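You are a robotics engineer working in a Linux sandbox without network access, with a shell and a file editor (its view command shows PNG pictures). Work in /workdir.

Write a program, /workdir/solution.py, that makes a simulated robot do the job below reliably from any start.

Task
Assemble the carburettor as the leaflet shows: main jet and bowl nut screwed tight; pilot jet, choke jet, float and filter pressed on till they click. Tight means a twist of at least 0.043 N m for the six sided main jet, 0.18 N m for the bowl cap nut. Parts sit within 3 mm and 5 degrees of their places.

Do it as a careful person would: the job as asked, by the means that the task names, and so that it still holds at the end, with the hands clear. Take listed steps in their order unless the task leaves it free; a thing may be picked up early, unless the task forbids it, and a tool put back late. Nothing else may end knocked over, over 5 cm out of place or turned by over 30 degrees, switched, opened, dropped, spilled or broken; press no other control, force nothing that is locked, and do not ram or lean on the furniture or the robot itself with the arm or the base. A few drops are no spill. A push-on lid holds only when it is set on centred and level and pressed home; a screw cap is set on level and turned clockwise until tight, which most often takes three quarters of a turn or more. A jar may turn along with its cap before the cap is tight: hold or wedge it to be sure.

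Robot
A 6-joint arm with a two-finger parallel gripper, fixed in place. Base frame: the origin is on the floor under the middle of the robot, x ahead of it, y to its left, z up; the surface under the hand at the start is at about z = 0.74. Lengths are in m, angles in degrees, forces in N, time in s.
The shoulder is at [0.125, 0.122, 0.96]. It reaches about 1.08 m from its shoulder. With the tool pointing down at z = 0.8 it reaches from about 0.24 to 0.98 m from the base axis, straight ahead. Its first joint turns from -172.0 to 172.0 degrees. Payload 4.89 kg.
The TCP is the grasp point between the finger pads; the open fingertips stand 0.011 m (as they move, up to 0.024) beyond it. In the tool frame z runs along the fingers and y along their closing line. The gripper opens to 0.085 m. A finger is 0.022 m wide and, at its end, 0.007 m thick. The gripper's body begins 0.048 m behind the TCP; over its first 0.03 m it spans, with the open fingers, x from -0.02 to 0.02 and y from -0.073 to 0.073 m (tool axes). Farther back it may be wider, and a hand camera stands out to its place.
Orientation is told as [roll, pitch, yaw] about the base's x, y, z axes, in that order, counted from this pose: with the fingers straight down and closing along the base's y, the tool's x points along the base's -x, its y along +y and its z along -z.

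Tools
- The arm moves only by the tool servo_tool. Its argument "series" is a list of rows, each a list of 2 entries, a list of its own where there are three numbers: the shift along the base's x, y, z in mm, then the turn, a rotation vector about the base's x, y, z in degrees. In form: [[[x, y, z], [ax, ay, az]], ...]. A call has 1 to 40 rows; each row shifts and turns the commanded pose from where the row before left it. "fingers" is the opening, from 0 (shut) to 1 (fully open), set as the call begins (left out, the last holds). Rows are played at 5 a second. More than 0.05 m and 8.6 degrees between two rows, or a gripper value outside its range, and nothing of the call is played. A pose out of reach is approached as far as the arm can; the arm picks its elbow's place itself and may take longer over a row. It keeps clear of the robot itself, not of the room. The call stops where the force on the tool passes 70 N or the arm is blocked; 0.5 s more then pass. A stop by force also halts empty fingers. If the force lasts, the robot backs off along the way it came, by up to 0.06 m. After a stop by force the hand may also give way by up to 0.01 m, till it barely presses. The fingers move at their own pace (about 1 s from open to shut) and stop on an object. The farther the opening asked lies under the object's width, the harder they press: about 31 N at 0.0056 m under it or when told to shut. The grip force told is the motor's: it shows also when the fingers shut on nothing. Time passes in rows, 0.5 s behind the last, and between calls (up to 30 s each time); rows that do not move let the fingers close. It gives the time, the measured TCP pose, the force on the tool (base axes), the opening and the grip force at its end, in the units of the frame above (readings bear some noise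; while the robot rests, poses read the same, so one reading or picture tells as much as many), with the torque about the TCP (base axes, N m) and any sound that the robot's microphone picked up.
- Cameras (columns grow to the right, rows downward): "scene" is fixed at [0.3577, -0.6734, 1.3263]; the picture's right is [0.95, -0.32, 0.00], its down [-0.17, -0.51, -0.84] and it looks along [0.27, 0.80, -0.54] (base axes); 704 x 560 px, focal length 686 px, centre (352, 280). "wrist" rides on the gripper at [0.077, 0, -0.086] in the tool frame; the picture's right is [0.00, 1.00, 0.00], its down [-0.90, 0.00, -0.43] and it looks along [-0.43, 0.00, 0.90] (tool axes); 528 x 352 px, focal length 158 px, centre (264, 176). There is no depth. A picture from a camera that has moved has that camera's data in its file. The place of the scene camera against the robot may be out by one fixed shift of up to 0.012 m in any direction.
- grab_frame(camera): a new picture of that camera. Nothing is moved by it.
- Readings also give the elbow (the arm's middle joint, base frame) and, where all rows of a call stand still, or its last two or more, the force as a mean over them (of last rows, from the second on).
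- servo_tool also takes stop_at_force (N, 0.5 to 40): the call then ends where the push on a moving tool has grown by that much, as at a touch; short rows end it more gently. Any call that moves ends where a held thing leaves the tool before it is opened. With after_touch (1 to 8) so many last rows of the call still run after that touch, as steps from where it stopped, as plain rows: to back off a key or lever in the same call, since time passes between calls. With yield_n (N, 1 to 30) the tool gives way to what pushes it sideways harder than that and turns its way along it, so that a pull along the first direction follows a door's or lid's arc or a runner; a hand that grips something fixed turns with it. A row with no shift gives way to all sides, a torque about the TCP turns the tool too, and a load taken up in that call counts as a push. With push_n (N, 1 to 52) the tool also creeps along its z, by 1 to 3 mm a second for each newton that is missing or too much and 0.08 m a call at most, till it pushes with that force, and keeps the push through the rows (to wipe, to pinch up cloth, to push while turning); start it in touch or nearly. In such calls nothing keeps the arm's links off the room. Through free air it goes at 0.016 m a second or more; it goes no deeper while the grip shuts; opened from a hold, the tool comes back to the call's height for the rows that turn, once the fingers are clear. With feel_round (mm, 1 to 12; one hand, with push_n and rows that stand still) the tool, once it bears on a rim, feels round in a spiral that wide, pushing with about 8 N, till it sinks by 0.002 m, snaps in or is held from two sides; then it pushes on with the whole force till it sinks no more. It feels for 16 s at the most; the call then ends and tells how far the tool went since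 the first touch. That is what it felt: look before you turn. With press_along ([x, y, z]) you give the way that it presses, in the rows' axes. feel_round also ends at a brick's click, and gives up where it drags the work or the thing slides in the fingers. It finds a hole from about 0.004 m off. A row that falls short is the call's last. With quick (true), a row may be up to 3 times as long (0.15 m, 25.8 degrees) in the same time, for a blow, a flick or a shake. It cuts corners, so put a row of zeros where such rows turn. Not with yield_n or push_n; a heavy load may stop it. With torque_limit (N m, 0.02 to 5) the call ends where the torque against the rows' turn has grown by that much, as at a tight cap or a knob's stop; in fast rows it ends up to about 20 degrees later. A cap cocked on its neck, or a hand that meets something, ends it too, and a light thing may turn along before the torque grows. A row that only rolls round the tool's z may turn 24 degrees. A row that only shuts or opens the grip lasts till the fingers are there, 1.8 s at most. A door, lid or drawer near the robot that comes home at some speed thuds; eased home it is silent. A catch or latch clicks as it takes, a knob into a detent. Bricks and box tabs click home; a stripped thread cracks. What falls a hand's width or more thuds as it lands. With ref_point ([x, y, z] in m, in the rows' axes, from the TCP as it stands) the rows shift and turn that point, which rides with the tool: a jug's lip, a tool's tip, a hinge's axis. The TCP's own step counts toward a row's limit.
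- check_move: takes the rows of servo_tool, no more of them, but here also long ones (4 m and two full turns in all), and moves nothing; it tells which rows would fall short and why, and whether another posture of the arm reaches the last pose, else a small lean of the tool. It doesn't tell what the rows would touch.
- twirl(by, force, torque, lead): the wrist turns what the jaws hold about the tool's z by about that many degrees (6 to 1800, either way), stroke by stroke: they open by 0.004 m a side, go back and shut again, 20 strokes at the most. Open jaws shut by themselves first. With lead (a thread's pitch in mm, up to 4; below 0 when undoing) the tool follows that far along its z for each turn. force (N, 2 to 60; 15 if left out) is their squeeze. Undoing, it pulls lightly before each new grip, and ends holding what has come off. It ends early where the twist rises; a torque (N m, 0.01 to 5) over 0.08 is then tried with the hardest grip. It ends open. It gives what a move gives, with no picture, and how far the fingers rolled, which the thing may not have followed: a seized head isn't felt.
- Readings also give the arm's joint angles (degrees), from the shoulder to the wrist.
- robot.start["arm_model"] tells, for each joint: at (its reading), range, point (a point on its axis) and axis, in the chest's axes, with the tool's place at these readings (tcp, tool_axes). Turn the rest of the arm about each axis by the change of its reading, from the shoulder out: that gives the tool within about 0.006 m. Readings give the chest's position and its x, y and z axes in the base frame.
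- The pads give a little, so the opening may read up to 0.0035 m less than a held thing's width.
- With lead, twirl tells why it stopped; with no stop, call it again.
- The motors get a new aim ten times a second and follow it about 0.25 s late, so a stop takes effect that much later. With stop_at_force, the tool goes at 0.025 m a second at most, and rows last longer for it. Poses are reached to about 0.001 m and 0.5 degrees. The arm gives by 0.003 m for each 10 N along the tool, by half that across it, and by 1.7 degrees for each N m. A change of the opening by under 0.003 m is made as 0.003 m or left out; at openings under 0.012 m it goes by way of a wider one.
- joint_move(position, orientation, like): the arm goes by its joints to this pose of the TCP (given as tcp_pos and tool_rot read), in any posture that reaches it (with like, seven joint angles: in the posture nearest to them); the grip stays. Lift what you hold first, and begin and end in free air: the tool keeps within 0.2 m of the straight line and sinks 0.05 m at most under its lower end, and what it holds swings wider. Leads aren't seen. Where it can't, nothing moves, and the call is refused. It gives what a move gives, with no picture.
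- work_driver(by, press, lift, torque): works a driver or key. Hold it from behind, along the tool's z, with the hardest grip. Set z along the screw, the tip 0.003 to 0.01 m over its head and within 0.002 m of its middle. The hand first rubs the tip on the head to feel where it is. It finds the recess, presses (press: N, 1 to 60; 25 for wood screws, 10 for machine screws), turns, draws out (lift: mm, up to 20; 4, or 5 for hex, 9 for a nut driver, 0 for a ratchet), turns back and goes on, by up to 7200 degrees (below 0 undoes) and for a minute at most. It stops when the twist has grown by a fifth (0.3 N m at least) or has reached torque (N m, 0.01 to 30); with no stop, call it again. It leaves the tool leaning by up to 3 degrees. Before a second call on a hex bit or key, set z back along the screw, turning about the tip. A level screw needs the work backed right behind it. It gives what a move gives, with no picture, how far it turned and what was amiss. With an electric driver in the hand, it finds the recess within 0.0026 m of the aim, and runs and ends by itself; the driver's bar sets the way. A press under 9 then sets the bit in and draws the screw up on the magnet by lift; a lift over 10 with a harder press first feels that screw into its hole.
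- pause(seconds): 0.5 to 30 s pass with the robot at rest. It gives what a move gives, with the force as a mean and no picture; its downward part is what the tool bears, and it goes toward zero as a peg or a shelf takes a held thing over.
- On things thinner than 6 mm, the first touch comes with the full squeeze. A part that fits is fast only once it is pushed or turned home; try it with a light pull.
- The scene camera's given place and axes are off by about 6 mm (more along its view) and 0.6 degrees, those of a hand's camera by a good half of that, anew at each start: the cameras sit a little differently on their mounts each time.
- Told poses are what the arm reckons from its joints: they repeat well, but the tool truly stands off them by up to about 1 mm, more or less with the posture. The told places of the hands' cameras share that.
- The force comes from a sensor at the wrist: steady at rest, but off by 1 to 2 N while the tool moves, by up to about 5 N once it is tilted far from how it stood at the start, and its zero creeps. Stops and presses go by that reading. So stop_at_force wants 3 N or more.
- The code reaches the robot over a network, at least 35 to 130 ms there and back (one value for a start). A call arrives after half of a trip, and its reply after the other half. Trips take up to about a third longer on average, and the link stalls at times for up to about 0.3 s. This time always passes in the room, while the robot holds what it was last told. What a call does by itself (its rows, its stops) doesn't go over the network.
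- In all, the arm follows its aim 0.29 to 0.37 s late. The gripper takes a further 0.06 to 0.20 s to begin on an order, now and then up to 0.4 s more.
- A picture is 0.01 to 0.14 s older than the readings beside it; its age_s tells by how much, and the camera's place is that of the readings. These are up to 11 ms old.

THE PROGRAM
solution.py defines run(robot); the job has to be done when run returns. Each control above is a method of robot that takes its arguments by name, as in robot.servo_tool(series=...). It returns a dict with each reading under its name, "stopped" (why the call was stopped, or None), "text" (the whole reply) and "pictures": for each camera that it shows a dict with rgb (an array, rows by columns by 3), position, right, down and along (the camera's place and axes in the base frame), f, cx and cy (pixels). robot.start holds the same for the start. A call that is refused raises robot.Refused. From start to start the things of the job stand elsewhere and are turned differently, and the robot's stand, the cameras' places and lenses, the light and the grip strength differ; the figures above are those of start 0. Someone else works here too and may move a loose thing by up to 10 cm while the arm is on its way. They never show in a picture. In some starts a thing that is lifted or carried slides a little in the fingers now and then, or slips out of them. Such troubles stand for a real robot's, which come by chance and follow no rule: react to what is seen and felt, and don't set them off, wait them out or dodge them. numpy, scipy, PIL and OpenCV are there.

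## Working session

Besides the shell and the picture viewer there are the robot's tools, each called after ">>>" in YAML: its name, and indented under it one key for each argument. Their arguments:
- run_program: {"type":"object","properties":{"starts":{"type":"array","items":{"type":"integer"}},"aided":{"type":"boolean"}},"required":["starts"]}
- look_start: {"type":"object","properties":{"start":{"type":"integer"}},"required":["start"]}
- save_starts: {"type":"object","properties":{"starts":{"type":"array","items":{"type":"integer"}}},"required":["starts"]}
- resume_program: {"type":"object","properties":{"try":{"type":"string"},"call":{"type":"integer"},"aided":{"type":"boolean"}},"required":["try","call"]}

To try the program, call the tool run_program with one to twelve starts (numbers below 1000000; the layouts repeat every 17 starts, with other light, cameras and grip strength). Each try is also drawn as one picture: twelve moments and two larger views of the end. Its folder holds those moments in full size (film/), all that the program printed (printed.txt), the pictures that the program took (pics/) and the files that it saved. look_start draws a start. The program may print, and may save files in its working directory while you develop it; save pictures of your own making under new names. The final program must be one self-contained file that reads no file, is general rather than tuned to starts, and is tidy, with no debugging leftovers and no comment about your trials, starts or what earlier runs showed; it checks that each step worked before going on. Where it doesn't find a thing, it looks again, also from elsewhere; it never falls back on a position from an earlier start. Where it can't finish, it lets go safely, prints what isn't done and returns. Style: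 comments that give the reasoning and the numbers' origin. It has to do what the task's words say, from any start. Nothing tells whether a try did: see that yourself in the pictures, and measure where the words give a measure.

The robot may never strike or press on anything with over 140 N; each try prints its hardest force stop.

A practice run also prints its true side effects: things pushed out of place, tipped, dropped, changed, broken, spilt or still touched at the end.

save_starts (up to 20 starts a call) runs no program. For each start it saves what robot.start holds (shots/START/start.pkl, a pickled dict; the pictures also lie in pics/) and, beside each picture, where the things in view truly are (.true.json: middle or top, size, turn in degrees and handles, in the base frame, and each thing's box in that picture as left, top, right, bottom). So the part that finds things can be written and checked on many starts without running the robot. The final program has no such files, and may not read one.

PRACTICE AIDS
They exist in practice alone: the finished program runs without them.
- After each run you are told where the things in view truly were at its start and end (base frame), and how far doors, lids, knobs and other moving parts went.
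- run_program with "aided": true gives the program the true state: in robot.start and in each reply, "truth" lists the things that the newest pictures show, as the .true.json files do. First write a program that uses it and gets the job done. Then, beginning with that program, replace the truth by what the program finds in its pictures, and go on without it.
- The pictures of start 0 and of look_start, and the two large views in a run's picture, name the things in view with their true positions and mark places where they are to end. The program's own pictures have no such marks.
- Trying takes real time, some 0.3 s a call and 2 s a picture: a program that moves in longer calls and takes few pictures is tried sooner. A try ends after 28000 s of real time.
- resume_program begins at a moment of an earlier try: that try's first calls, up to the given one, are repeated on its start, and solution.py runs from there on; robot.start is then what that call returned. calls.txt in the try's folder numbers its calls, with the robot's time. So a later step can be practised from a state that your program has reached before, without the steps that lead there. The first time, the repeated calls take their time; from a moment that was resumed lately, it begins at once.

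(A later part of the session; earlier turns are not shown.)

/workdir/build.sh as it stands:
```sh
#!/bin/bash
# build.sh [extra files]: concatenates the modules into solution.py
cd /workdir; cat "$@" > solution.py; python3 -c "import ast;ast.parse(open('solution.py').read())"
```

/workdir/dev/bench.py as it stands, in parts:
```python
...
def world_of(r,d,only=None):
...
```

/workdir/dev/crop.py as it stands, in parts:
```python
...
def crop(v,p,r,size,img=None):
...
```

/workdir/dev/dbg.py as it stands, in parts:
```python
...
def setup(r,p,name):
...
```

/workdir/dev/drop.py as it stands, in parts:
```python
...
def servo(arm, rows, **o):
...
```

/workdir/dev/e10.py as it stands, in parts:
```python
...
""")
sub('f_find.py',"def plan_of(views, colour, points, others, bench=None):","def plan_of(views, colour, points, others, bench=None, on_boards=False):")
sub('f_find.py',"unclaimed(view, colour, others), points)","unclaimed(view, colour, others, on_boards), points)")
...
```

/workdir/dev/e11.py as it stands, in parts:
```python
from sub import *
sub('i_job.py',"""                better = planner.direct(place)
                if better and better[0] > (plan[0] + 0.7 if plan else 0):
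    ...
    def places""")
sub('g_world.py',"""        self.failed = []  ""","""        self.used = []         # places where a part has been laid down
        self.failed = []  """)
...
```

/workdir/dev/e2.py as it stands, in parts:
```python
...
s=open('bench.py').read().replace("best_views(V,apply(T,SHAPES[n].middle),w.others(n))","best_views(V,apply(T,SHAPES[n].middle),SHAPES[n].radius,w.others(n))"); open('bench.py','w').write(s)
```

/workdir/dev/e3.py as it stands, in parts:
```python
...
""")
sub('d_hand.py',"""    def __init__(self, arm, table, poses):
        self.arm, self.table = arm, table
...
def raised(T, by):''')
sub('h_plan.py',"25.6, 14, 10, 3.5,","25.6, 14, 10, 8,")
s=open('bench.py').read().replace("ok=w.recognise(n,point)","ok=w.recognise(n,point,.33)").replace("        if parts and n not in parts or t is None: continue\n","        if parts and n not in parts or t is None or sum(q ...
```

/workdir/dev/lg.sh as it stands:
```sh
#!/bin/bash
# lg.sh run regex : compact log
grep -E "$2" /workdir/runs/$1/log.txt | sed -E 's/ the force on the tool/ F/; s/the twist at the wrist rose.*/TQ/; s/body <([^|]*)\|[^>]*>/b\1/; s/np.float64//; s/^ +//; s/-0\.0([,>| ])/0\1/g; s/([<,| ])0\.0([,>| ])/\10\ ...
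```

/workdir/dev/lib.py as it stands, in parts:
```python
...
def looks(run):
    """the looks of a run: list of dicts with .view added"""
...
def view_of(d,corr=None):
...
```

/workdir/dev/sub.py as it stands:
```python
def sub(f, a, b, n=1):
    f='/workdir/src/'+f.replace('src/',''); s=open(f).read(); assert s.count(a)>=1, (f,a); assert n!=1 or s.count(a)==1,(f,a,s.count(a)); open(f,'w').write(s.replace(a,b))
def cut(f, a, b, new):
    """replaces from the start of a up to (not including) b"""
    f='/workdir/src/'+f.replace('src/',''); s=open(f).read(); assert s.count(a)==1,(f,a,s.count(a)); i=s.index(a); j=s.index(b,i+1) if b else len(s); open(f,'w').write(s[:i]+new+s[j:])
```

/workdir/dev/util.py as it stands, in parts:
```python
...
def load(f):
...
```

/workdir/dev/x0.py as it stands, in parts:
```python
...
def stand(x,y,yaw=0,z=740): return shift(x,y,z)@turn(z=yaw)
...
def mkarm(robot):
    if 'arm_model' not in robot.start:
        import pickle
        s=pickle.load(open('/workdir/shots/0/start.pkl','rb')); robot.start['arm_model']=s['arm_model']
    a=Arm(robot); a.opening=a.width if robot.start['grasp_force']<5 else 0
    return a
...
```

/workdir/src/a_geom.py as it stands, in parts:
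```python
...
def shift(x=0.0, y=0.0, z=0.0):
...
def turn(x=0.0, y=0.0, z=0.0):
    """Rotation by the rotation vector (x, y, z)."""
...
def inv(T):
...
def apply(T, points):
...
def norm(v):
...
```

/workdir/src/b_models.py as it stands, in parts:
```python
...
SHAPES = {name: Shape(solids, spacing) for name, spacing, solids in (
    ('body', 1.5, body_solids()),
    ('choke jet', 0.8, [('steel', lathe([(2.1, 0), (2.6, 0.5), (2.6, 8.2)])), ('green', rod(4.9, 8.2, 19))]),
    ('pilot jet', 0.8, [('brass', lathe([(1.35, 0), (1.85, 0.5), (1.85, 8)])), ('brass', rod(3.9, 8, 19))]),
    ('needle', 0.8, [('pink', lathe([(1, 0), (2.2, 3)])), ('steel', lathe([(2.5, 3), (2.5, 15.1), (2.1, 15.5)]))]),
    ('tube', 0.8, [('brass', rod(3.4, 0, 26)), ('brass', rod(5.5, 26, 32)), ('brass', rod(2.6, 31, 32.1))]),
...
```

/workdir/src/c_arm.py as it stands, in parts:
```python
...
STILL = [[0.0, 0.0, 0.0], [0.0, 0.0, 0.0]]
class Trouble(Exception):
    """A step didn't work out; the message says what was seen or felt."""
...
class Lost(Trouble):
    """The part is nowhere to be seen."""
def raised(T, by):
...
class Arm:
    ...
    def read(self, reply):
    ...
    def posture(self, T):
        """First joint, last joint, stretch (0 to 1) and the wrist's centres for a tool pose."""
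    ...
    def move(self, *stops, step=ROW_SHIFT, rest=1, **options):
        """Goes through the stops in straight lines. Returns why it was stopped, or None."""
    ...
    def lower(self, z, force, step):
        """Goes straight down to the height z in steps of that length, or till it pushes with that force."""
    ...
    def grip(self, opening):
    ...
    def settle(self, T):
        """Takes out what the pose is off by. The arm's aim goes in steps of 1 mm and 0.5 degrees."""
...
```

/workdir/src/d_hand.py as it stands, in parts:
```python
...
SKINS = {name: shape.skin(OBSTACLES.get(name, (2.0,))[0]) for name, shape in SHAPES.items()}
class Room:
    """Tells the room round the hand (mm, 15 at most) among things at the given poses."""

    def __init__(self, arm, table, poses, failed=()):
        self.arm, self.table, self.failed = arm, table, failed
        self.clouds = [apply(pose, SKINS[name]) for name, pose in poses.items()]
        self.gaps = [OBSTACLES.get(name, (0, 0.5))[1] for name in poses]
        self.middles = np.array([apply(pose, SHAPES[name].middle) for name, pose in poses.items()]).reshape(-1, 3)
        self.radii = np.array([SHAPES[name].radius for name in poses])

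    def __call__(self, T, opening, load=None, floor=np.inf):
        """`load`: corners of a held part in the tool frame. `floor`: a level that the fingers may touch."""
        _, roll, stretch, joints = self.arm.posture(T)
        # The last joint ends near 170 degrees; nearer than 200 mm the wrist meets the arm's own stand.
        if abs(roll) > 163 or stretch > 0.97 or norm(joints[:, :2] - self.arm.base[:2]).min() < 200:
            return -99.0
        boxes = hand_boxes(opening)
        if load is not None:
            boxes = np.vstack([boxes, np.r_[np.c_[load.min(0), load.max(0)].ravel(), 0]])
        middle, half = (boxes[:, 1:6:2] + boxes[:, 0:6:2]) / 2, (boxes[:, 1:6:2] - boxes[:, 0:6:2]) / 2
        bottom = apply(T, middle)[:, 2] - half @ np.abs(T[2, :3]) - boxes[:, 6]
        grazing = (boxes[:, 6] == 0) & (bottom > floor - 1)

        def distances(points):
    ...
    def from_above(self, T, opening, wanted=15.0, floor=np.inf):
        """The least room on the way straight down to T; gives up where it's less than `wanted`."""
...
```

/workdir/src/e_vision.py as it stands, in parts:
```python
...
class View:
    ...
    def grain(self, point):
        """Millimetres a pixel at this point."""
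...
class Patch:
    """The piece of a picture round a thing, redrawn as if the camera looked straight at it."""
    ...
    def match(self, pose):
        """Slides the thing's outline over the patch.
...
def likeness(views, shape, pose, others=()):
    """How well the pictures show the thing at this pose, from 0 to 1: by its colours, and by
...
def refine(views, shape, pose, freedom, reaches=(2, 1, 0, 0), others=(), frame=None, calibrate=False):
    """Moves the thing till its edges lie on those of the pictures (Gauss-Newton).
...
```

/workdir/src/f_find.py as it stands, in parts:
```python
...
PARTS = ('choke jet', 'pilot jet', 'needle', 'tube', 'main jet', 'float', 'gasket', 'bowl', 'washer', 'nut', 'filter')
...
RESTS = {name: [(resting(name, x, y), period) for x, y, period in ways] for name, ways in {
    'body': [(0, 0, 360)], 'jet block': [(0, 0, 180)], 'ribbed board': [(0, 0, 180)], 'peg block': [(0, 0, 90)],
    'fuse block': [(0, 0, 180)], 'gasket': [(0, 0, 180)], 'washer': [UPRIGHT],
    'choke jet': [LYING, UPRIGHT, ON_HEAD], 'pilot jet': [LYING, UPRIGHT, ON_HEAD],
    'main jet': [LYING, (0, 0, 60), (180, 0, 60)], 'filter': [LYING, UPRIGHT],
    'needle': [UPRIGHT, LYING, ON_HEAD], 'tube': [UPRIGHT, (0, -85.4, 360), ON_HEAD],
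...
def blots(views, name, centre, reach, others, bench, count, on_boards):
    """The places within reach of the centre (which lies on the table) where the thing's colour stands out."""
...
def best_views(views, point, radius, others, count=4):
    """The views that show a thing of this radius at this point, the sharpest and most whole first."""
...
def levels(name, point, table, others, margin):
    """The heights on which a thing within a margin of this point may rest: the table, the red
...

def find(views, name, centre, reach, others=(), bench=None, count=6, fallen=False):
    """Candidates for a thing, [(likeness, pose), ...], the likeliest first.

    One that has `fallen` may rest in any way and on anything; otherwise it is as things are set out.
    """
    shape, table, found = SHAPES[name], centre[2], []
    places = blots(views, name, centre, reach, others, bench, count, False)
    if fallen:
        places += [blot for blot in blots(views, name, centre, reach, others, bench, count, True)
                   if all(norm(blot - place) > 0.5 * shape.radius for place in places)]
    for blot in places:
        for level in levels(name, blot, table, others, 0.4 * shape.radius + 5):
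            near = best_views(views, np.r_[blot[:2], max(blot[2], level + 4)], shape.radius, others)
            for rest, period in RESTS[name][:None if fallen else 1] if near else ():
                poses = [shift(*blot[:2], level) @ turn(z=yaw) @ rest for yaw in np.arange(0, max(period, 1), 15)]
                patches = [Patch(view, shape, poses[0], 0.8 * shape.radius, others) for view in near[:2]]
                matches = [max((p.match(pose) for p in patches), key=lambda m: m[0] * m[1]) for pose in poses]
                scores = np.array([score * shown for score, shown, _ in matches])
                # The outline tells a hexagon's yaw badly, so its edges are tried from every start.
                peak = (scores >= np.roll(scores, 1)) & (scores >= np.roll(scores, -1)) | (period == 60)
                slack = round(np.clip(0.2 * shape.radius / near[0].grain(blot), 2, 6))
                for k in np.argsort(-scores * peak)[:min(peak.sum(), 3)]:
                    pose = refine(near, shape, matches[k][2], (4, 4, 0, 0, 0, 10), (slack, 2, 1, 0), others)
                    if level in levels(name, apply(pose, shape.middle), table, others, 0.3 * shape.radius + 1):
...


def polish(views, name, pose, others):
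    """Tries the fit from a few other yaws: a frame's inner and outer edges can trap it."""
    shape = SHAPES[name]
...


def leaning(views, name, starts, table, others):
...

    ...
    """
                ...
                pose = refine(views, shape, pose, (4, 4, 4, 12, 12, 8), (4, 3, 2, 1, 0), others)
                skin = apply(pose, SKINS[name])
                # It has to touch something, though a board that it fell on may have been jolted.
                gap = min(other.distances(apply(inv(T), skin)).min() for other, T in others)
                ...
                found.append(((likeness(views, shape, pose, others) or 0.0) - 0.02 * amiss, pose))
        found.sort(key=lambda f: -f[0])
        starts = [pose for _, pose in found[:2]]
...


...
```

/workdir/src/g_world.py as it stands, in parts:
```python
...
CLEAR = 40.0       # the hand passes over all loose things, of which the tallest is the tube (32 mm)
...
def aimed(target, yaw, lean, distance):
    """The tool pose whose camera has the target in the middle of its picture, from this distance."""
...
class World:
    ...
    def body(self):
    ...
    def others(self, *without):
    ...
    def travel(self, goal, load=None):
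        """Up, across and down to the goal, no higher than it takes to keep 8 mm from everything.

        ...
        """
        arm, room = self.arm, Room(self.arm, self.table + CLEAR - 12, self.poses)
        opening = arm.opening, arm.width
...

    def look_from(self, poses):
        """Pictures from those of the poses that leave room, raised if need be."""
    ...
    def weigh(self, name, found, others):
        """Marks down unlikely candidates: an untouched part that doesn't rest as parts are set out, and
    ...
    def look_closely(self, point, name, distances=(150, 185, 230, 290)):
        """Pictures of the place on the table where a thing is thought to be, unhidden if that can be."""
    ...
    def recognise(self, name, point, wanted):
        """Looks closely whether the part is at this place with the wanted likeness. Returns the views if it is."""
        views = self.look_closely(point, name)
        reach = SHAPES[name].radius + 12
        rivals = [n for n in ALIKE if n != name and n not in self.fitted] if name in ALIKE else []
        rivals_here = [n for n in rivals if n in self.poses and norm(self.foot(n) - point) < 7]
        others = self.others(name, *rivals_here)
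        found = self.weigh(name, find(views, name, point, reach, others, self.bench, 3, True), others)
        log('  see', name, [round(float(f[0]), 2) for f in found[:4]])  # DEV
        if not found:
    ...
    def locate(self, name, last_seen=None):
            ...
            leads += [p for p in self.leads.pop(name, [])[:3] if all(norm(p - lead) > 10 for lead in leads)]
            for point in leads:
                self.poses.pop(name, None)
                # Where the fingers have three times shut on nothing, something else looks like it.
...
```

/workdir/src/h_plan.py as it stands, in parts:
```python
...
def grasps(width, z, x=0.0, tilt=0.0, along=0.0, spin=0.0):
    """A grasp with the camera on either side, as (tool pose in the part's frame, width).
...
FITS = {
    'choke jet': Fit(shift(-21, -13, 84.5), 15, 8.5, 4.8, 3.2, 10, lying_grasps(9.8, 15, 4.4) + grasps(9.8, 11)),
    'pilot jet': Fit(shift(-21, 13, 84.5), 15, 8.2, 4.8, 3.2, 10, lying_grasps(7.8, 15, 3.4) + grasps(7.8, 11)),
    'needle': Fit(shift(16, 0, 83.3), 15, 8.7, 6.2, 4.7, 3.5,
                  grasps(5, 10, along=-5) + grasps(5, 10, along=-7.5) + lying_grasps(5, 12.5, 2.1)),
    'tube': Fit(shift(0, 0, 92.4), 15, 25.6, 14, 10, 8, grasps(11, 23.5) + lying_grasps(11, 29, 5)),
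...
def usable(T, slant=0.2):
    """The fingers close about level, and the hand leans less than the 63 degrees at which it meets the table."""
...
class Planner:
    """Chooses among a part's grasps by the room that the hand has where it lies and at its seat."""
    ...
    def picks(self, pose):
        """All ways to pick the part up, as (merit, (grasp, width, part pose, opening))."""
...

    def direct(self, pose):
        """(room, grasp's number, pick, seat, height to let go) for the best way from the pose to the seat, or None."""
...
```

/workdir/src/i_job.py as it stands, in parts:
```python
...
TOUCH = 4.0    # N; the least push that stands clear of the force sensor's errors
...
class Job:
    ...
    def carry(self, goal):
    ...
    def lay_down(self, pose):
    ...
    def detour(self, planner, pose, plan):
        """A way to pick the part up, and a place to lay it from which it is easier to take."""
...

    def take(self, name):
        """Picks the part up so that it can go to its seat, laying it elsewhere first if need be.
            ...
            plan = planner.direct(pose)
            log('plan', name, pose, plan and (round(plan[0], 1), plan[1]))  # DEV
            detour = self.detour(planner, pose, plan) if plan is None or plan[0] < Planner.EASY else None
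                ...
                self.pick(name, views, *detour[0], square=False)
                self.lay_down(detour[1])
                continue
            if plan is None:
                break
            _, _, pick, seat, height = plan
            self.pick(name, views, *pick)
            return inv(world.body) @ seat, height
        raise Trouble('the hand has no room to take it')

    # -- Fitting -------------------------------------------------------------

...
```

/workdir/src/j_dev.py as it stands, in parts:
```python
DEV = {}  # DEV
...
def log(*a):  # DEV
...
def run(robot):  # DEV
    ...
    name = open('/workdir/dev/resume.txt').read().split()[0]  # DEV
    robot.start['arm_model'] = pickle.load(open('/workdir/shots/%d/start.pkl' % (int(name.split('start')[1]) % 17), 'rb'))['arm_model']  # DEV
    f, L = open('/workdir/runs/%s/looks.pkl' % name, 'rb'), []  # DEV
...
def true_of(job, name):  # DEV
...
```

```bash
cd /workdir && dev/lg.sh 048_start105 '.' 130 | sed -n '/done tube/,$p' | sed -n '4,14p'; cd dev; cat > t42.py <<'EOF'
exec(open('/workdir/dev/dbg.py').read())
L=looks('048_start105'); print(len(L)); d=L[-1]; w=world_of('048_start105',d); T=d['hand'][0]; arm=w.arm; arm.aim=arm.pose=T
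print(T, arm.posture(T)[:3])
room = Room(arm, w.table + CLEAR - 12, w.poses)
for z in (0,10,20,40,60,90,130,170,220,280): U=raised(T,z); print(z, round(room(U,10),1), np.round(arm.posture(U)[:3],2), {n:round(Room(arm,0,{n:P})(U,10),1) for n,P in w.poses.items() if Room(arm,0,{n:P})(U,10)<12})
EOF
python3 t42.py; grep -n 'servo' ../runs/048_start105/calls.txt | tail -3 | cut -c1-200
```

```text
363 p53 detour <766.8,99.9,744.6|0,-90.0,0>
381 p54 last look main jet 0.49 TRUE -0.9,0.2,-0.6 tilt 90
390 p54 felt 0.06
390 p54 at part <0.5,0,0.4|-0.1,-0.3,0.4>  F
392 p54 grip main jet 10.40 29.50
393 p55 lifted TRUE -0.6,0,0.1 tilt 90
393 p55 TROUBLE main jet there is no free way for the hand
425 p55 TROUBLE main jet there is no free way for the hand
429 p55 TROUBLE main jet there is no free way for the hand
432 p55 TROUBLE main jet there is no free way for the hand
434 p55 TROUBLE main jet there is no free way for the hand
56
[[  1.     0.01  -0.01 811.2 ]
 [  0.01  -1.    -0.   -67.  ]
 [ -0.01   0.    -1.   783.8 ]
 [  0.     0.     0.     1.  ]] (np.float64(-15.282944937983105), np.float64(164.31719849255046), np.float64(0.7915302121717266))
0 -99.0 [-15.28 164.32   0.79] {'body': -99.0, 'leaflet': -99.0, 'other leaflet': -99.0, 'fuse block': -99.0, 'jet block': -99.0, 'bowl': -99.0, 'peg block': -99.0, 'gasket': -99.0, 'ribbed board': -99.0, 'float': -99.0, 'filter': -99.0, 'washer': -99.0, 'nut': -99.0, 'choke jet': -99.0, 'pilot jet': -99.0, 'needle': -99.0, 'tube': -99.0}
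10 -99.0 [-15.28 164.32   0.79] {'body': -99.0, 'leaflet': -99.0, 'other leaflet': -99.0, 'fuse block': -99.0, 'jet block': -99.0, 'bowl': -99.0, 'peg block': -99.0, 'gasket': -99.0, 'ribbed board': -99.0, 'float': -99.0, 'filter': -99.0, 'washer': -99.0, 'nut': -99.0, 'choke jet': -99.0, 'pilot jet': -99.0, 'needle': -99.0, 'tube': -99.0}
20 -99.0 [-15.28 164.32   0.79] {'body': -99.0, 'leaflet': -99.0, 'other leaflet': -99.0, 'fuse block': -99.0, 'jet block': -99.0, 'bowl': -99.0, 'peg block': -99.0, 'gasket': -99.0, 'ribbed board': -99.0, 'float': -99.0, 'filter': -99.0, 'washer': -99.0, 'nut': -99.0, 'choke jet': -99.0, 'pilot jet': -99.0, 'needle': -99.0, 'tube': -99.0}
40 -99.0 [-15.28 164.32   0.8 ] {'body': -99.0, 'leaflet': -99.0, 'other leaflet': -99.0, 'fuse block': -99.0, 'jet block': -99.0, 'bowl': -99.0, 'peg block': -99.0, 'gasket': -99.0, 'ribbed board': -99.0, 'float': -99.0, 'filter': -99.0, 'washer': -99.0, 'nut': -99.0, 'choke jet': -99.0, 'pilot jet': -99.0, 'needle': -99.0, 'tube': -99.0}
60 -99.0 [-15.28 164.32   0.8 ] {'body': -99.0, 'leaflet': -99.0, 'other leaflet': -99.0, 'fuse block': -99.0, 'jet block': -99.0, 'bowl': -99.0, 'peg block': -99.0, 'gasket': -99.0, 'ribbed board': -99.0, 'float': -99.0, 'filter': -99.0, 'washer': -99.0, 'nut': -99.0, 'choke jet': -99.0, 'pilot jet': -99.0, 'needle': -99.0, 'tube': -99.0}
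90 -99.0 [-15.28 164.32   0.81] {'body': -99.0, 'leaflet': -99.0, 'other leaflet': -99.0, 'fuse block': -99.0, 'jet block': -99.0, 'bowl': -99.0, 'peg block': -99.0, 'gasket': -99.0, 'ribbed board': -99.0, 'float': -99.0, 'filter': -99.0, 'washer': -99.0, 'nut': -99.0, 'choke jet': -99.0, 'pilot jet': -99.0, 'needle': -99.0, 'tube': -99.0}
130 -99.0 [-15.28 164.32   0.82] {'body': -99.0, 'leaflet': -99.0, 'other leaflet': -99.0, 'fuse block': -99.0, 'jet block': -99.0, 'bowl': -99.0, 'peg block': -99.0, 'gasket': -99.0, 'ribbed board': -99.0, 'float': -99.0, 'filter': -99.0, 'washer': -99.0, 'nut': -99.0, 'choke jet': -99.0, 'pilot jet': -99.0, 'needle': -99.0, 'tube': -99.0}
170 -99.0 [-15.28 164.32   0.84] {'body': -99.0, 'leaflet': -99.0, 'other leaflet': -99.0, 'fuse block': -99.0, 'jet block': -99.0, 'bowl': -99.0, 'peg block': -99.0, 'gasket': -99.0, 'ribbed board': -99.0, 'float': -99.0, 'filter': -99.0, 'washer': -99.0, 'nut': -99.0, 'choke jet': -99.0, 'pilot jet': -99.0, 'needle': -99.0, 'tube': -99.0}
220 -99.0 [-15.28 164.32   0.86] {'body': -99.0, 'leaflet': -99.0, 'other leaflet': -99.0, 'fuse block': -99.0, 'jet block': -99.0, 'bowl': -99.0, 'peg block': -99.0, 'gasket': -99.0, 'ribbed board': -99.0, 'float': -99.0, 'filter': -99.0, 'washer': -99.0, 'nut': -99.0, 'choke jet': -99.0, 'pilot jet': -99.0, 'needle': -99.0, 'tube': -99.0}
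280 -99.0 [-15.28 164.32   0.89] {'body': -99.0, 'leaflet': -99.0, 'other leaflet': -99.0, 'fuse block': -99.0, 'jet block': -99.0, 'bowl': -99.0, 'peg block': -99.0, 'gasket': -99.0, 'ribbed board': -99.0, 'float': -99.0, 'filter': -99.0, 'washer': -99.0, 'nut': -99.0, 'choke jet': -99.0, 'pilot jet': -99.0, 'needle': -99.0, 'tube': -99.0}
227:227 455.2 s servo_tool
228:228 456.9 s servo_tool
229:229 458.6 s servo_tool
```

```bash
cd /workdir && python3 - <<'EOF'
import sys; sys.path.insert(0,'/workdir/dev')
from sub import *
import pickle; print(pickle.load(open('/workdir/shots/0/start.pkl','rb'))['arm_model']['range'])
sub('d_hand.py','''    """Tells the room round the hand (mm, 15 at most) among things at the given poses."""

    def __init__(self, arm, table, poses, failed=()):
        self.arm, self.table, self.failed = arm, table, failed
''','''    """Tells the room round the hand (mm, 15 at most) among things at the given poses.

    A plan keeps a reserve from the arm's limits, for what a last look may change in it.
    """

    def __init__(self, arm, table, poses, failed=(), reserve=6):
        self.arm, self.table, self.failed, self.reserve = arm, table, failed, reserve
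''')
sub('d_hand.py','''        # The last joint ends near 170 degrees; nearer than 200 mm the wrist meets the arm's own stand.
        if abs(roll) > 163 or stretch > 0.97 or norm(joints[:, :2] - self.arm.base[:2]).min() < 200:
''','''        # The last joint ends near 170 degrees; nearer than 194 mm the wrist meets the arm's own stand.
        if min(168 - abs(roll), 500 * (0.982 - stretch), norm(joints[:, :2] - self.arm.base[:2]).min() - 194) < self.reserve:
''')
sub('g_world.py',"Room(self.arm, self.table + CLEAR - 12, self.poses)","Room(self.arm, self.table + CLEAR - 12, self.poses, reserve=0)")
EOF
cd dev; cat > t43.py <<'EOF'
exec(open('/workdir/dev/dbg.py').read())
import random
L,w,job,_=setup('048_start110',60,'main jet'); base=dict(w.poses); random.seed(1)
for name in sys.argv[1:]:
    name=name.replace('_',' '); w.poses={n:T for n,T in base.items() if n not in PARTS[:5]}
    for n in PARTS[:PARTS.index(name)]: w.poses[n]=w.body@FITS[n].seat
    pl=Planner(name,w.body,w.room(name)); out=[]; rest=[r for r,_ in RESTS[name] if abs(r[2,2])<.5][0]
    while len(out)<12:
        x,y,a=random.uniform(-28,28),random.uniform(-24,24),random.uniform(0,360)
        P=w.body@shift(x,y,84.05)@turn(z=a)@rest; sk=apply(P,SKINS[name])
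        if min(s.distances(apply(inv(T),sk)).min() for s,T in w.others(name))<-.05: continue
        ms=[m for m,_ in pl.picks(P)]; out.append('(%.0f,%.0f)%s'%(x,y,'%.1f/%d'%(max(ms),len(ms)) if ms else 'NONE'))
    print(name,*out,flush=True)
EOF
(timeout 560 python3 t43.py choke_jet needle main_jet & timeout 560 python3 t43.py pilot_jet tube; wait)
```

```text
[[-170.0, 170.0], [-95.0, 112.0], [0.0, 0.0], [2.0, 164.0], [-66.0, 273.0], [-170.0, 170.0], [-175.0, 175.0]]
pilot jet (15,-24)1.1/17 (2,21)NONE (-18,24)1.4/28 (5,18)-0.8/8 (0,13)NONE (0,23)2.5/44 (2,17)NONE (1,22)0.5/3 (-4,-21)0.1/4 (4,-14)NONE (-2,-23)1.7/22 (17,14)-0.6/5
choke jet (15,-24)1.0/14 (2,21)NONE (-18,24)1.5/32 (5,18)-1.2/3 (0,13)NONE (0,23)2.3/40 (2,17)-0.2/1 (1,22)-0.5/5 (-4,-21)0.3/5 (4,-14)NONE (-2,-23)1.6/41 (14,-12)-0.3/4
needle (-19,1)NONE (12,-16)-1.2/2 (-11,21)1.6/4 (-5,-12)NONE (-11,-0)NONE (10,16)NONE (-9,18)1.6/4 (-1,23)2.1/14 (13,-20)1.6/4 (6,16)NONE (-9,-10)NONE (6,22)0.7/14
tube (-23,-23)2.2/56 (14,-12)2.0/40 (-11,21)1.7/35 (10,16)-0.2/4 (-9,18)2.5/32 (-9,-10)1.4/9 (6,22)NONE (-20,2)2.0/9 (10,-20)NONE (-12,23)1.5/31 (3,-21)NONE (-22,1)1.1/6
main jet (-20,2)NONE (6,14)NONE (4,-13)NONE (10,-20)0.1/5 (27,-4)NONE (-14,-1)NONE (9,-22)0.3/6 (27,2)NONE (9,-12)NONE (-12,23)2.0/11 (3,-21)-1.0/2 (-0,17)NONE
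```

```bash
cd /workdir/dev; cat > t44.py <<'EOF'
exec(open('/workdir/dev/dbg.py').read())
import random
r=sys.argv[1]; L,w,job,_=setup(r,17,'choke jet'); random.seed(2); print(r,'leaflet',(inv(w.body)@w.poses['leaflet'])[:3,3].round())
for name in ('choke jet','nut','bowl'):
    pl=Planner(name,w.body,w.room(name)); out=[]; rest=RESTS[name][0][0]
    for d in (1,10,25,45):
      for k in range(3):
        P=w.poses['leaflet']@shift(0,random.uniform(-200,200),0)@turn(z=random.uniform(0,360))@rest
        P=shift(*-(apply(inv(w.poses['leaflet'])@P,SKINS[name])[:,0].max()+d)*w.poses['leaflet'][:3,0])@P
        if min(s.distances(apply(inv(T)@P,SKINS[name])).min() for s,T in w.others(name))<0: continue
        ms=[m for m,_ in pl.picks(P)]; out.append('%d:%s'%(d,'%.1f/%d'%(max(ms),len(ms)) if ms else 'NONE'))
    print(name,*out,flush=True)
EOF
(timeout 560 python3 t44.py 048_start102 > /tmp/a & timeout 560 python3 t44.py 048_start108 > /tmp/b; wait); cat /tmp/a /tmp/b
```

```text
048_start102 leaflet [110.  95.   0.]
choke jet 1:1.6/6 1:0.8/2 1:0.5/2 10:2.0/15 10:1.8/15 10:1.7/12 25:2.1/29 25:2.5/121 25:1.7/31 45:2.0/50 45:2.2/108 45:2.1/65
nut 1:1.9/4 1:1.9/7 1:1.3/2 10:1.6/9 10:2.0/37 10:2.0/62 25:2.5/185 25:2.5/318 25:2.5/326 45:2.5/439
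bowl 1:1.8/9 10:2.5/75 25:2.5/79
048_start108 leaflet [173. -28.   0.]
choke jet 1:1.6/6 1:NONE 1:0.5/2 10:2.0/13 10:1.8/14 10:1.7/14 25:2.4/123 25:2.4/110 25:2.1/24 45:2.4/131 45:2.5/71 45:2.3/119
nut 1:1.9/11 1:1.9/6 1:1.7/7 10:2.4/62 10:2.0/25 10:2.0/34 25:2.5/139 25:2.5/243 25:2.5/255 45:2.5/290 45:2.5/323
bowl 1:2.5/22 1:2.5/13 10:2.5/65 10:2.5/43 25:2.5/83 25:2.5/88 25:2.5/58
```

```bash
cd /workdir && python3 - <<'EOF'
import sys; sys.path.insert(0,'/workdir/dev')
from sub import *
cut('f_find.py','def find(views, name, centre','def polish(','''def resting_near(views, name, point, level, rests, others):
    """The poses in which the thing best fits the pictures, resting on a level near this point."""
    shape = SHAPES[name]
    for rest, period in rests if views else ():
        poses = [shift(*point[:2], level) @ turn(z=yaw) @ rest for yaw in np.arange(0, max(period, 1), 15)]
        patches = [Patch(view, shape, poses[0], 0.8 * shape.radius, others) for view in views[:2]]
        matches = [max((p.match(pose) for p in patches), key=lambda m: m[0] * m[1]) for pose in poses]
        scores = np.array([score * shown for score, shown, _ in matches])
        # The outline tells a hexagon's yaw badly, so its edges are tried from every start.
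        peak = (scores >= np.roll(scores, 1)) & (scores >= np.roll(scores, -1)) | (period == 60)
        slack = round(np.clip(0.2 * shape.radius / views[0].grain(point), 2, 6))
        for k in np.argsort(-scores * peak)[:min(peak.sum(), 3)]:
            yield refine(views, shape, matches[k][2], (4, 4, 0, 0, 0, 10), (slack, 2, 1, 0), others)


def find(views, name, centre, reach, others=(), bench=None, count=6, fallen=False):
    """Candidates for a thing, [(likeness, pose), ...], the likeliest first.

    One that has `fallen` may rest in any way and on anything; otherwise it is as things are set out.
    """
    shape, table, found = SHAPES[name], centre[2], []
    places = blots(views, name, centre, reach, others, bench, count, False)
    if fallen:
        places += [blot for blot in blots(views, name, centre, reach, others, bench, count, True)
                   if all(norm(blot - place) > 0.5 * shape.radius for place in places)]
    for blot in places:
        for level in levels(name, blot, table, others, 0.4 * shape.radius + 5):
            near = best_views(views, np.r_[blot[:2], max(blot[2], level + 4)], shape.radius, others)
            for pose in resting_near(near, name, blot, level, RESTS[name][:None if fallen else 1], others):
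                if level in levels(name, apply(pose, shape.middle), table, others, 0.3 * shape.radius + 1):
                    found.append((likeness(near, shape, pose, others) or 0.0, pose))
    return sorted(found, key=lambda f: -f[0])


def misfit(name, pose, table, others):
    """By how much a part would float or stick in something. It may be 1.5 mm: a board that it fell on
    may have been jolted."""
    skin = apply(pose, SKINS[name])
    gap = min(other.distances(apply(inv(T), skin)).min() for other, T in others)
    return max(abs(gap) - 1.5, 0) + 2 * max(table - 1.5 - skin[:, 2].min(), 0)


def find_on_body(views, name, body, others):
    """Candidates for a part that has fallen on the body. No colour stands out there, so all places are tried."""
    shape, found = SHAPES[name], []
    steps = np.linspace(-22, 22, int(44 / shape.radius) + 1) if shape.radius < 30 else [0]
    # The top of the bowl, or else the deck. What is too large for that lies across the sockets or the tower.
    covered = PARTS.index(name) > PARTS.index('bowl')
    for x, y, z in product(steps, steps, [112.5] if covered else [84] if shape.radius < 20 else [84, 96, 108]):
        point = apply(body, (x, y, z + 4))
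        near = best_views(views, point, shape.radius, others)
        for pose in resting_near(near, name, point, body[2, 3] + z, RESTS[name], others):
            score = likeness(views, shape, pose, others) or 0.0
            found.append((score - 0.6 * misfit(name, pose, body[2, 3], others) / shape.radius, pose))
    return sorted(found, key=lambda f: -f[0])[:30]


''')
cut('f_find.py',"                skin = apply(pose, SKINS[name])\n                # It has to touch","        found.sort(key","""                score = likeness(views, shape, pose, others) or 0.0
                found.append((score - 0.02 * misfit(name, pose, table, others), pose))
""")
sub('g_world.py',"""        views = self.look_closely(point, name)
        reach = SHAPES[name].radius + 12
        rivals =""","""        rivals =""")
sub('g_world.py',"""        found = self.weigh(name, find(views, name, point, reach, others, self.bench, 3, True), others)
""","""        if norm(point - self.body[:3, 3]) < 35:
            views = self.look_from(self.body @ aimed((0, 0, 90), yaw, 0, 170) for yaw in (-135, -45, 45, 135))
            found = find_on_body(views, name, self.body, others)
        else:
            views = self.look_closely(point, name)
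            found = find(views, name, point, SHAPES[name].radius + 12, others, self.bench, 3, True)
        found = self.weigh(name, found, others)
""")
sub('g_world.py',"""            for point in leads:
                self.poses.pop""","""            if stage in (2, 5) and name in self.origins:
                leads.append(self.body[:3, 3])
            for point in leads:
                self.poses.pop""")
EOF
cat > dev/onbody.py <<'EOF'
import random
def _drop_on(job, name):
    w, arm = job.world, job.arm; G = job.held[1]; load = apply(inv(G), SHAPES[name].corners); room = w.room(name); big = SHAPES[name].radius > 20
    for _ in range(3000):
        x, y = random.uniform(-22, 22), random.uniform(-20, 20)
        P = w.body @ shift(x, y, random.uniform(95, 150 if big or name in ('washer', 'nut', 'filter') else 115)) @ turn(z=random.uniform(0, 360)) @ turn(y=random.uniform(0, 25 if big else 90)) @ turn(z=random.uniform(0, 360)) @ shift(*-SHAPES[name].middle)
        T = P @ G
        if usable(T, .3) and 1 < room(T, (arm.width, arm.width + 8), load) < 5 and room.from_above(T, arm.width + 8, 1) > 1 and all(room(raised(T, z), arm.width, load) > 1 for z in (10, 25, 50)): break
    else: raise Trouble('no drop pose')
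    job.carry(T); arm.grip(min(arm.width + 8, 85)); arm.servo([STILL] * 3); job.held = None; arm.move(raised(arm.aim, 50)); t = true_of(job, name)
    log('DROP', name, x, y, '->', t and apply(inv(w.body), np.array(t['centre']) * 1000), t and t['tilt'])
    job.last_seen = w.body[:3, 3]; w.poses[name] = P
_take = Job.take
COUNT = {}
def take(job, name):
    while True:
        r = _take(job, name); t = true_of(job, name)
        log('GOT', name, job.world.told(name, job.arm.pose @ inv(job.held[1])))
        COUNT[name] = COUNT.get(name, 0) + 1
        if COUNT[name] > TIMES.get(name, 0): return r
        _drop_on(job, name)
Job.take = take
TIMES = {n: 2 for n in PARTS}
PATIENCE = 8
DEV['go on'] = True
EOF
python3 - <<'EOF'
import sys; sys.path.insert(0,'/workdir/dev')
from sub import *
sub('h_plan.py','''    def direct(self, pose):''','''    def drag(self, pose):
        """(tool pose, shift) for shut fingertips on the part's top to draw it 9 mm out into the open, or None."""
        skin = apply(pose, SKINS[self.name])
        top = skin[skin[:, 2] > skin[:, 2].max() - 0.5].mean(0)
        clutter = np.vstack(self.room.clouds)
        clutter = cKDTree(clutter[clutter[:, 2] > skin[:, 2].min() + 2])
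        ways = sorted((9 * S[:3, 0] for S in turns(15)),
                      key=lambda way: -sum(clutter.query(skin + s * way)[0].min() for s in (0.2, 0.4, 0.7, 1)))
        for way in ways[:6]:
            # The shut tips are 22 by 12 mm, less their bevels.
            poses = [(shift(*top) @ S @ shift(u, v) @ grasps(0, 0)[0][0], abs(u) / 9 + abs(v) / 4)
                     for S in turns(15) for u, v in product((0, -4, 4, -8, 8), (0, -3.5, 3.5))]
            least, _, T = max(((min(self.room.from_above(shift(*s * way) @ T, 0, 0) for s in (0, 0.5, 1)), off, T)
                               for T, off in poses), key=lambda f: min(f[0], 1.5) - 0.3 * f[1])
            if least > 0:
                return T, way
        return None

    def direct(self, pose):''')
sub('i_job.py','''    def take(self, name):''','''    def draw_out(self, name, T, way):
        """Draws a part that no grasp reaches along under the fingertips: rubber holds it better than metal does."""
        arm, world = self.arm, self.world
        world.failed.append(T)
        arm.opening = 0
        world.travel(raised(T, 20))
        arm.settle(raised(T, 8))
        if arm.lower(T[2, 3] - 3, TOUCH, 1.5):
            # The arm gives 0.3 mm a newton, so this presses with about 4 N.
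            arm.move(raised(arm.aim, -1.2))
            arm.move(shift(*way) @ arm.aim, step=1.5, stop_at_force=10)
            world.poses[name] = shift(*way) @ world.poses[name]
        log('drawn', name, inv(T) @ arm.pose, arm.force, arm.reply['stopped'])  # DEV
        arm.move(raised(arm.aim, 25), step=10)

    def take(self, name):''')
sub('i_job.py','''                self.lay_down(detour[1])
                continue
            if plan is None:
                break
            _, _, pick, seat, height = plan
            self.pick(name, views, *pick)
            return inv(world.body) @ seat, height
''','''                self.lay_down(detour[1])
            elif plan:
                _, _, pick, seat, height = plan
                self.pick(name, views, *pick)
                return inv(world.body) @ seat, height
            elif drag := planner.drag(pose):
                self.draw_out(name, *drag)
            else:
                break
''')
sub('i_job.py',"log('plan', name, pose, plan and (round(plan[0], 1), plan[1]))","log('plan', name, inv(world.body) @ pose, plan and (round(plan[0], 1), plan[1]), world.told(name))")
EOF
sed -i 's/^TIMES = .*/TIMES = {n: 2 for n in PARTS[:5]}; PARTS_ALL = PARTS/' dev/onbody.py; cat >> dev/onbody.py <<'EOF'
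_install = Job.install
def install(job, name):
    if name not in TIMES and all(PARTS.index(name) > PARTS.index(n) for n in TIMES): raise Lost('skip')
    _install(job, name)
Job.install = install
EOF
./build.sh src/[a-j]_*.py dev/onbody.py; python3 --version
```

```text
Python 3.13.15
```

>>> run_program:
  starts: [4,6]
  aided: true

```text
start 4: the program ran to its end; ended at 3818 s after 1283 calls; force stops 0; side effects: none; picture: runs/049_start4/film.png
truly, at the start (base frame, m): emulsion tube middle [0.471, 0.149, 0.756], turned -100.0 degrees; bowl gasket middle [0.557, -0.122, 0.755], turned -62.0 degrees; drilled float bowl middle [0.664, -0.09, 0.756], turned 77.0 degrees; fibre washer middle [0.642, 0.173, 0.758], turned -91.0 degrees; pilot jet middle [0.755, 0.311, 0.744], turned -99.0 degrees; choke jet middle [0.555, 0.1, 0.745], turned 41.0 degrees; six sided main jet middle [0.603, 0.319, 0.744], turned -116.0 degrees; twin float middle [0.717, 0.211, 0.749], turned -35.0 degrees; bowl cap nut middle [0.834, -0.171, 0.751], turned 145.0 degrees; fuel filter middle [0.523, -0.191, 0.751], turned 0.0 degrees; ten amp fuse middle [0.603, -0.34, 0.759], turned -90.0 degrees; thirty amp fuse middle [0.603, -0.37, 0.759], turned -90.0 degrees; ten amp fuse middle [0.603, -0.4, 0.759], turned -90.0 degrees; ribbed board middle [0.557, -0.122, 0.747], turned -62.0 degrees; fifteen amp fuse middle [0.657, -0.34, 0.759], turned -90.0 degrees; slotted block middle [0.63, -0.385, 0.748], turned -90.0 degrees
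truly, at the end (base frame, m): emulsion tube middle [0.65, 0.06, 0.849], turned -62.0 degrees; bowl gasket middle [0.557, -0.122, 0.755], turned -62.0 degrees; drilled float bowl middle [0.664, -0.09, 0.756], turned 77.0 degrees; fibre washer middle [0.642, 0.173, 0.758], turned -91.0 degrees; pilot jet middle [0.629, 0.073, 0.835], turned -11.0 degrees; choke jet middle [0.636, 0.096, 0.751], turned 8.0 degrees; six sided main jet middle [0.65, 0.06, 0.867], turned 118.0 degrees; twin float middle [0.717, 0.211, 0.749], turned -35.0 degrees; bowl cap nut middle [0.834, -0.171, 0.751], turned 145.0 degrees; fuel filter middle [0.523, -0.191, 0.751], turned 0.0 degrees
choke jet: the hand has no room to take it
choke jet: the fingers met something above it
choke jet: the fingers met something above it
choke jet: the fingers met something above it
choke jet: the fingers met something above it
choke jet: the hand has no room to take it
choke jet: the hand has no room to take it
choke jet: the hand has no room to take it
needle: it was moved
needle: the hand has no room to take it
needle: it was not found on the bench
needle: it was not found on the bench
main jet: the fingers met something above it
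main jet: the fingers met something above it
float: skip
float: skip
gasket: skip
gasket: skip
bowl: skip
bowl: skip
washer: skip
washer: skip
nut: skip
nut: skip
filter: skip
filter: skip
Not fitted: choke jet, needle, float, gasket, bowl, washer, nut, filter

start 6: the program ran to its end; ended at 2465 s after 886 calls; force stops 0; side effects: none; picture: runs/049_start6/film.png
truly, at the start (base frame, m): float needle middle [0.78, -0.267, 0.748], turned 25.0 degrees; emulsion tube middle [0.603, 0.069, 0.756], turned -5.0 degrees; bowl gasket middle [0.659, -0.329, 0.755], turned -99.0 degrees; drilled float bowl middle [0.598, -0.136, 0.756], turned -129.0 degrees; fibre washer middle [0.746, 0.048, 0.758], turned -93.0 degrees; pilot jet middle [0.844, -0.181, 0.744], turned -98.0 degrees; choke jet middle [0.695, -0.045, 0.745], turned -145.0 degrees; six sided main jet middle [0.68, -0.006, 0.744], turned -102.0 degrees; twin float middle [0.841, 0.01, 0.749], turned -139.0 degrees; bowl cap nut middle [0.6, -0.405, 0.751], turned -43.0 degrees; fuel filter middle [0.82, -0.504, 0.751], turned 171.0 degrees
truly, at the end (base frame, m): emulsion tube middle [0.75, -0.14, 0.849], turned 111.0 degrees; bowl gasket middle [0.659, -0.329, 0.755], turned -99.0 degrees; drilled float bowl middle [0.598, -0.136, 0.756], turned -129.0 degrees; fibre washer middle [0.746, 0.048, 0.758], turned -93.0 degrees; pilot jet middle [0.729, -0.127, 0.835], turned -102.0 degrees; choke jet middle [0.729, -0.153, 0.835], turned -17.0 degrees; twin float middle [0.841, 0.01, 0.749], turned -139.0 degrees; bowl cap nut middle [0.6, -0.405, 0.751], turned -43.0 degrees; fuel filter middle [0.82, -0.504, 0.751], turned 171.0 degrees
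pilot jet: the hand has no room to take it
needle: the hand has no room to take it
needle: it was not found on the bench
needle: the hand has no room to take it
needle: the fingers did not close on it
tube: it slipped out of the fingers
main jet: the hand has no room to take it
main jet: the hand has no room to take it
main jet: the hand has no room to take it
main jet: the hand has no room to take it
main jet: the hand has no room to take it
main jet: the hand has no room to take it
main jet: the hand has no room to take it
main jet: the hand has no room to take it
float: skip
float: skip
gasket: skip
gasket: skip
bowl: skip
bowl: skip
washer: skip
washer: skip
nut: skip
nut: skip
filter: skip
filter: skip
Not fitted: needle, main jet, float, gasket, bowl, washer, nut, filter
```

```bash
cd /workdir; for r in 049_start4 049_start6; do echo $r; dev/lg.sh $r 'DROP|plan|drawn|GOT|GIVEN|TROUBLE' 150 | grep -v 'skip\|no room' | sed -E 's/\|[^>]*>/>/; s/^[0-9]+ //; s/(choke|pilot|main) jet/\1/; s/TRUE /T/; s/ tilt / t/; s/\.[0-9]([,> ])/\1/g; s/plan [a-z]+/pl/; s/DROP ([a-z]+) \S+ \S+/DROP \1/; s/GOT.*/GOT/; s/TROUBLE [a-z]+/!/' | cut -c1-60 | awk '{k=$2 $3; if(k!=last) printf "%s; ", $0; last=k} /GOT|GIVEN/{print ""}'; done | cut -c1-700
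```

```text
049_start4
p17 pl <-87,45,4> ((3.6), 0) T-0,0,-0 t90; p20 GOT; 
p21 DROP choke -> -12,3,88 90; p25 pl <-15,-5,88> None T-0,0,-0 t90; p25 drawn choke <-6,-6,-0> -1,-0,4 None; p29 pl <-14,-4,88> None T-0,0,-0 t90; p29 drawn choke <-1,-9,0> 0,0,4 None; p33 pl <-14,-4,88> None T-0,0,-0 t90; p33 drawn choke <5,5,0> -0,-1,4 None; p37 pl <-14,-3,88> None T-0,0,-0 t90; p37 drawn choke <-7,-5,0> 0,-0,2 None; p41 pl <-13,-2,88> None T-1,0,-0 t90; p41 drawn choke <7,4,0> 0,-0,3 None; p45 pl <-13,-1,88> None T-0,0,-0 t90; p45 drawn choke <3,8,0> 0,-0,3 None; p49 pl <-13,-1,88> None T-0,0,-0 t90; p49 drawn choke <-8,-0,-0> 0,-0,3 None; p53 pl <-13,-0,88> None T-1,0,-0 t90; p53 drawn choke <-3,-7,-0> 1,-0,3 None; p57 pl <-15,0,88> None T-1,0,-0 t90; p58 ! the fingers 
p89 DROP choke -> -14,35,10 90; p97 pl <-15,46,10> None T-0,-0,-0 t90; p99 pl <-15,45,10> None T-1,-0,-0 t90; p101 GIVEN UP choke; 
p103 pl <105,240,3> ((4.1), 0) T-1,0,-0 t90; p106 GOT; 
p107 DROP pilot -> -16,-13,101 0; p111 pl <-15,-13,92> ((4.3), 0) T-1,0,-0 t0; p114 GOT; 
p115 DROP pilot -> -21,12,95 0; p119 pl <-21,12,84> ((2.3), 10) T-0,-0,2 t0; p122 GOT; 
p125 pl <-186,-56,0> ((2.3), 0) T-0,-0,-0 t0; p128 GOT; 
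p129 DROP needle -> None None; p137 pl <-53,75,2> None T-0,-1,0 t90; p141 pl <-116,48,2> None T-0,-1,0 t90; p145 pl <-120,-40,0> ((2.3), 0) T-1,0,-0 t0; p148 GOT; 
p149 DROP needle -> 16,-7,86 90; p205 pl <-59,231,12> None ; p206 ! it was moved; p256 pl <63,-273,7> None ; p316 ! it was not found on the bench; p366 GIVEN UP needle; 
p368 pl <-178,89,0> ((4.5), 0) T-0,-0,-0 t0; p371 GOT; 
p372 DROP tube -> 10,-17,99 0; p376 pl <10,-17,84> ((2.9), 0) T-0,0,-0 t0; p379 GOT; 
p380 DROP tube -> -70,-15,3 87; p388 pl <-68,-30,3> None T-1,-0,-1 t87; p392 pl <-103,-80,3> ((4.1), 6) T-0,0,-1 t87; p395 GOT; 
p398 pl <-49,253,4> ((3.1), 0) T-0,-0,-0 t90; p401 GOT; 
p402 DROP main -> -4,15,87 90; p406 pl <-8,19,88> None T-1,0,-0 t90; p407 ! the fingers met something above it; p411 pl <16,-0,96> None T-21,16,-2 t90; p411 drawn main <0,0,2> -0,1,-0 None; p415 pl <-8,19,88> None T-1,0,-0 t90; p416 ! the fingers met something above it; p420 pl <-8,19,88> None T-1,0,-0 t90; p420 drawn main <-8,1,0> 0,0,3 None; p424 pl <-9,22,88> None T-0,-0,-0 t90; p428 pl <-134,80,4> ((2.7), 4) T-0,-0,-0 t90; p431 GOT; 
p432 DROP main -> 13,-18,89 180; p436 pl <14,-18,96> None T-1,-0,-0 t180; p436 drawn main <8,2,-0> -0,0,4 None; p440 pl <15,-18,96> None T-0,-0,-0 t180; p440 drawn main <-8,0,-0> -0,0,4 None; p444 pl <15,-18,96> None T-0,-0,-0 t180; p444 drawn main <8,-2,-0> -1,0,4 None; p448 pl <-0,-20,88> None T-0,-0,-0 t90; p452 pl <-133,119,4> ((3.1), 0) T-1,-0,-0 t90; p455 GOT; 
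p456 GIVEN UP float; 





049_start6
p17 pl <-62,89,4> ((3.4), 0) T0,0,-0 t90; p20 GOT; 
p21 DROP choke -> -61,-95,4 90; p29 pl <-68,-102,4> None T-0,1,-0 t90; p33 pl <-50,-299,4> ((3.7), 0) T0,0,-0 t90; p36 GOT; 
p37 DROP choke -> -118,53,4 90; p45 pl <-128,51,4> None T0,0,-0 t90; p49 pl <-130,120,4> ((3.7), 0) T-0,0,-0 t90; p52 GOT; 
p55 pl <93,-51,3> None T-0,0,-0 t90; p59 pl <70,-180,3> ((4.1), 1) T-0,1,-0 t90; p62 GOT; 
p63 DROP pilot -> -98,60,3 90; p67 pl <15,-0,99> None T-114,59,-86 t90; p67 drawn pilot <0,-0,2> 0,-0,0 None; p71 pl <14,-0,71> None T-113,60,-77 t90; p81 pl <-93,51,3> ((4.4), 0) T-0,0,-0 t90; p84 GOT; 
p85 DROP pilot -> -85,113,3 90; p89 pl <14,-0,99> None T-101,112,-86 t90; p89 drawn pilot <0,0,4> 0,0,0 None; p99 pl <-76,109,3> ((4.1), 0) T-0,0,-0 t90; p102 GOT; 
p105 pl <29,-127,0> ((2.3), 0) T0,0,-0 t0; p108 GOT; 
p109 DROP needle -> -10,16,86 90; p123 pl <19,177,0> None T-28,-153,84 t90; p187 ! it was not found on the bench; p231 pl <23,255,2> None T-33,-247,84 t90; p267 pl <-53,311,2> None T51,-295,84 t90; p268 ! the fingers did not close on it; p268 GIVEN UP needle; 
p270 pl <-146,209,0> ((4.5), 0) T0,0,-0 t0; p273 GOT; 
p274 DROP tube -> -11,-16,87 85; p278 pl <-11,-32,87> None T0,0,-1 t85; p280 ! it slipped out of the fingers; p285 pl <96,-90,3> None T-0,0,-1 t87; p289 pl <75,-139,3> ((4.4), 2) T0,0,-1 t86; p292 GOT; 
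p293 DROP tube -> 2,-22,99 0; p297 pl <2,-22,84> ((3.1), 0) T-0,0,-0 t0; p300 GOT; 
p303 pl <-70,131,4> ((2.9), 0) T0,0,-0 t90; p306 GOT; 
p307 DROP main -> 10,9,87 90; p311 pl <16,12,88> None T-0,0,-0 t90; p339 GIVEN UP main; 
```

```bash
cd /workdir; cd dev; cat > t45.py <<'EOF'
exec(open('/workdir/dev/dbg.py').read())
ims=[]
for r,p,c in (('049_start4',150,(16,-7,86.5)),('049_start6',110,(-10,16,86.5))):
    L=looks(r); w=world_of(r,L[p+3])
    for k in range(4): ims.append(crop(view_of(L[p+k]),apply(w.body,(0,0,88)),42,330))
cv2.imwrite('/workdir/v/deck.png',np.vstack([np.hstack(ims[:4]),np.hstack(ims[4:])]))
EOF
python3 t45.py
```

```text
(no output)
```

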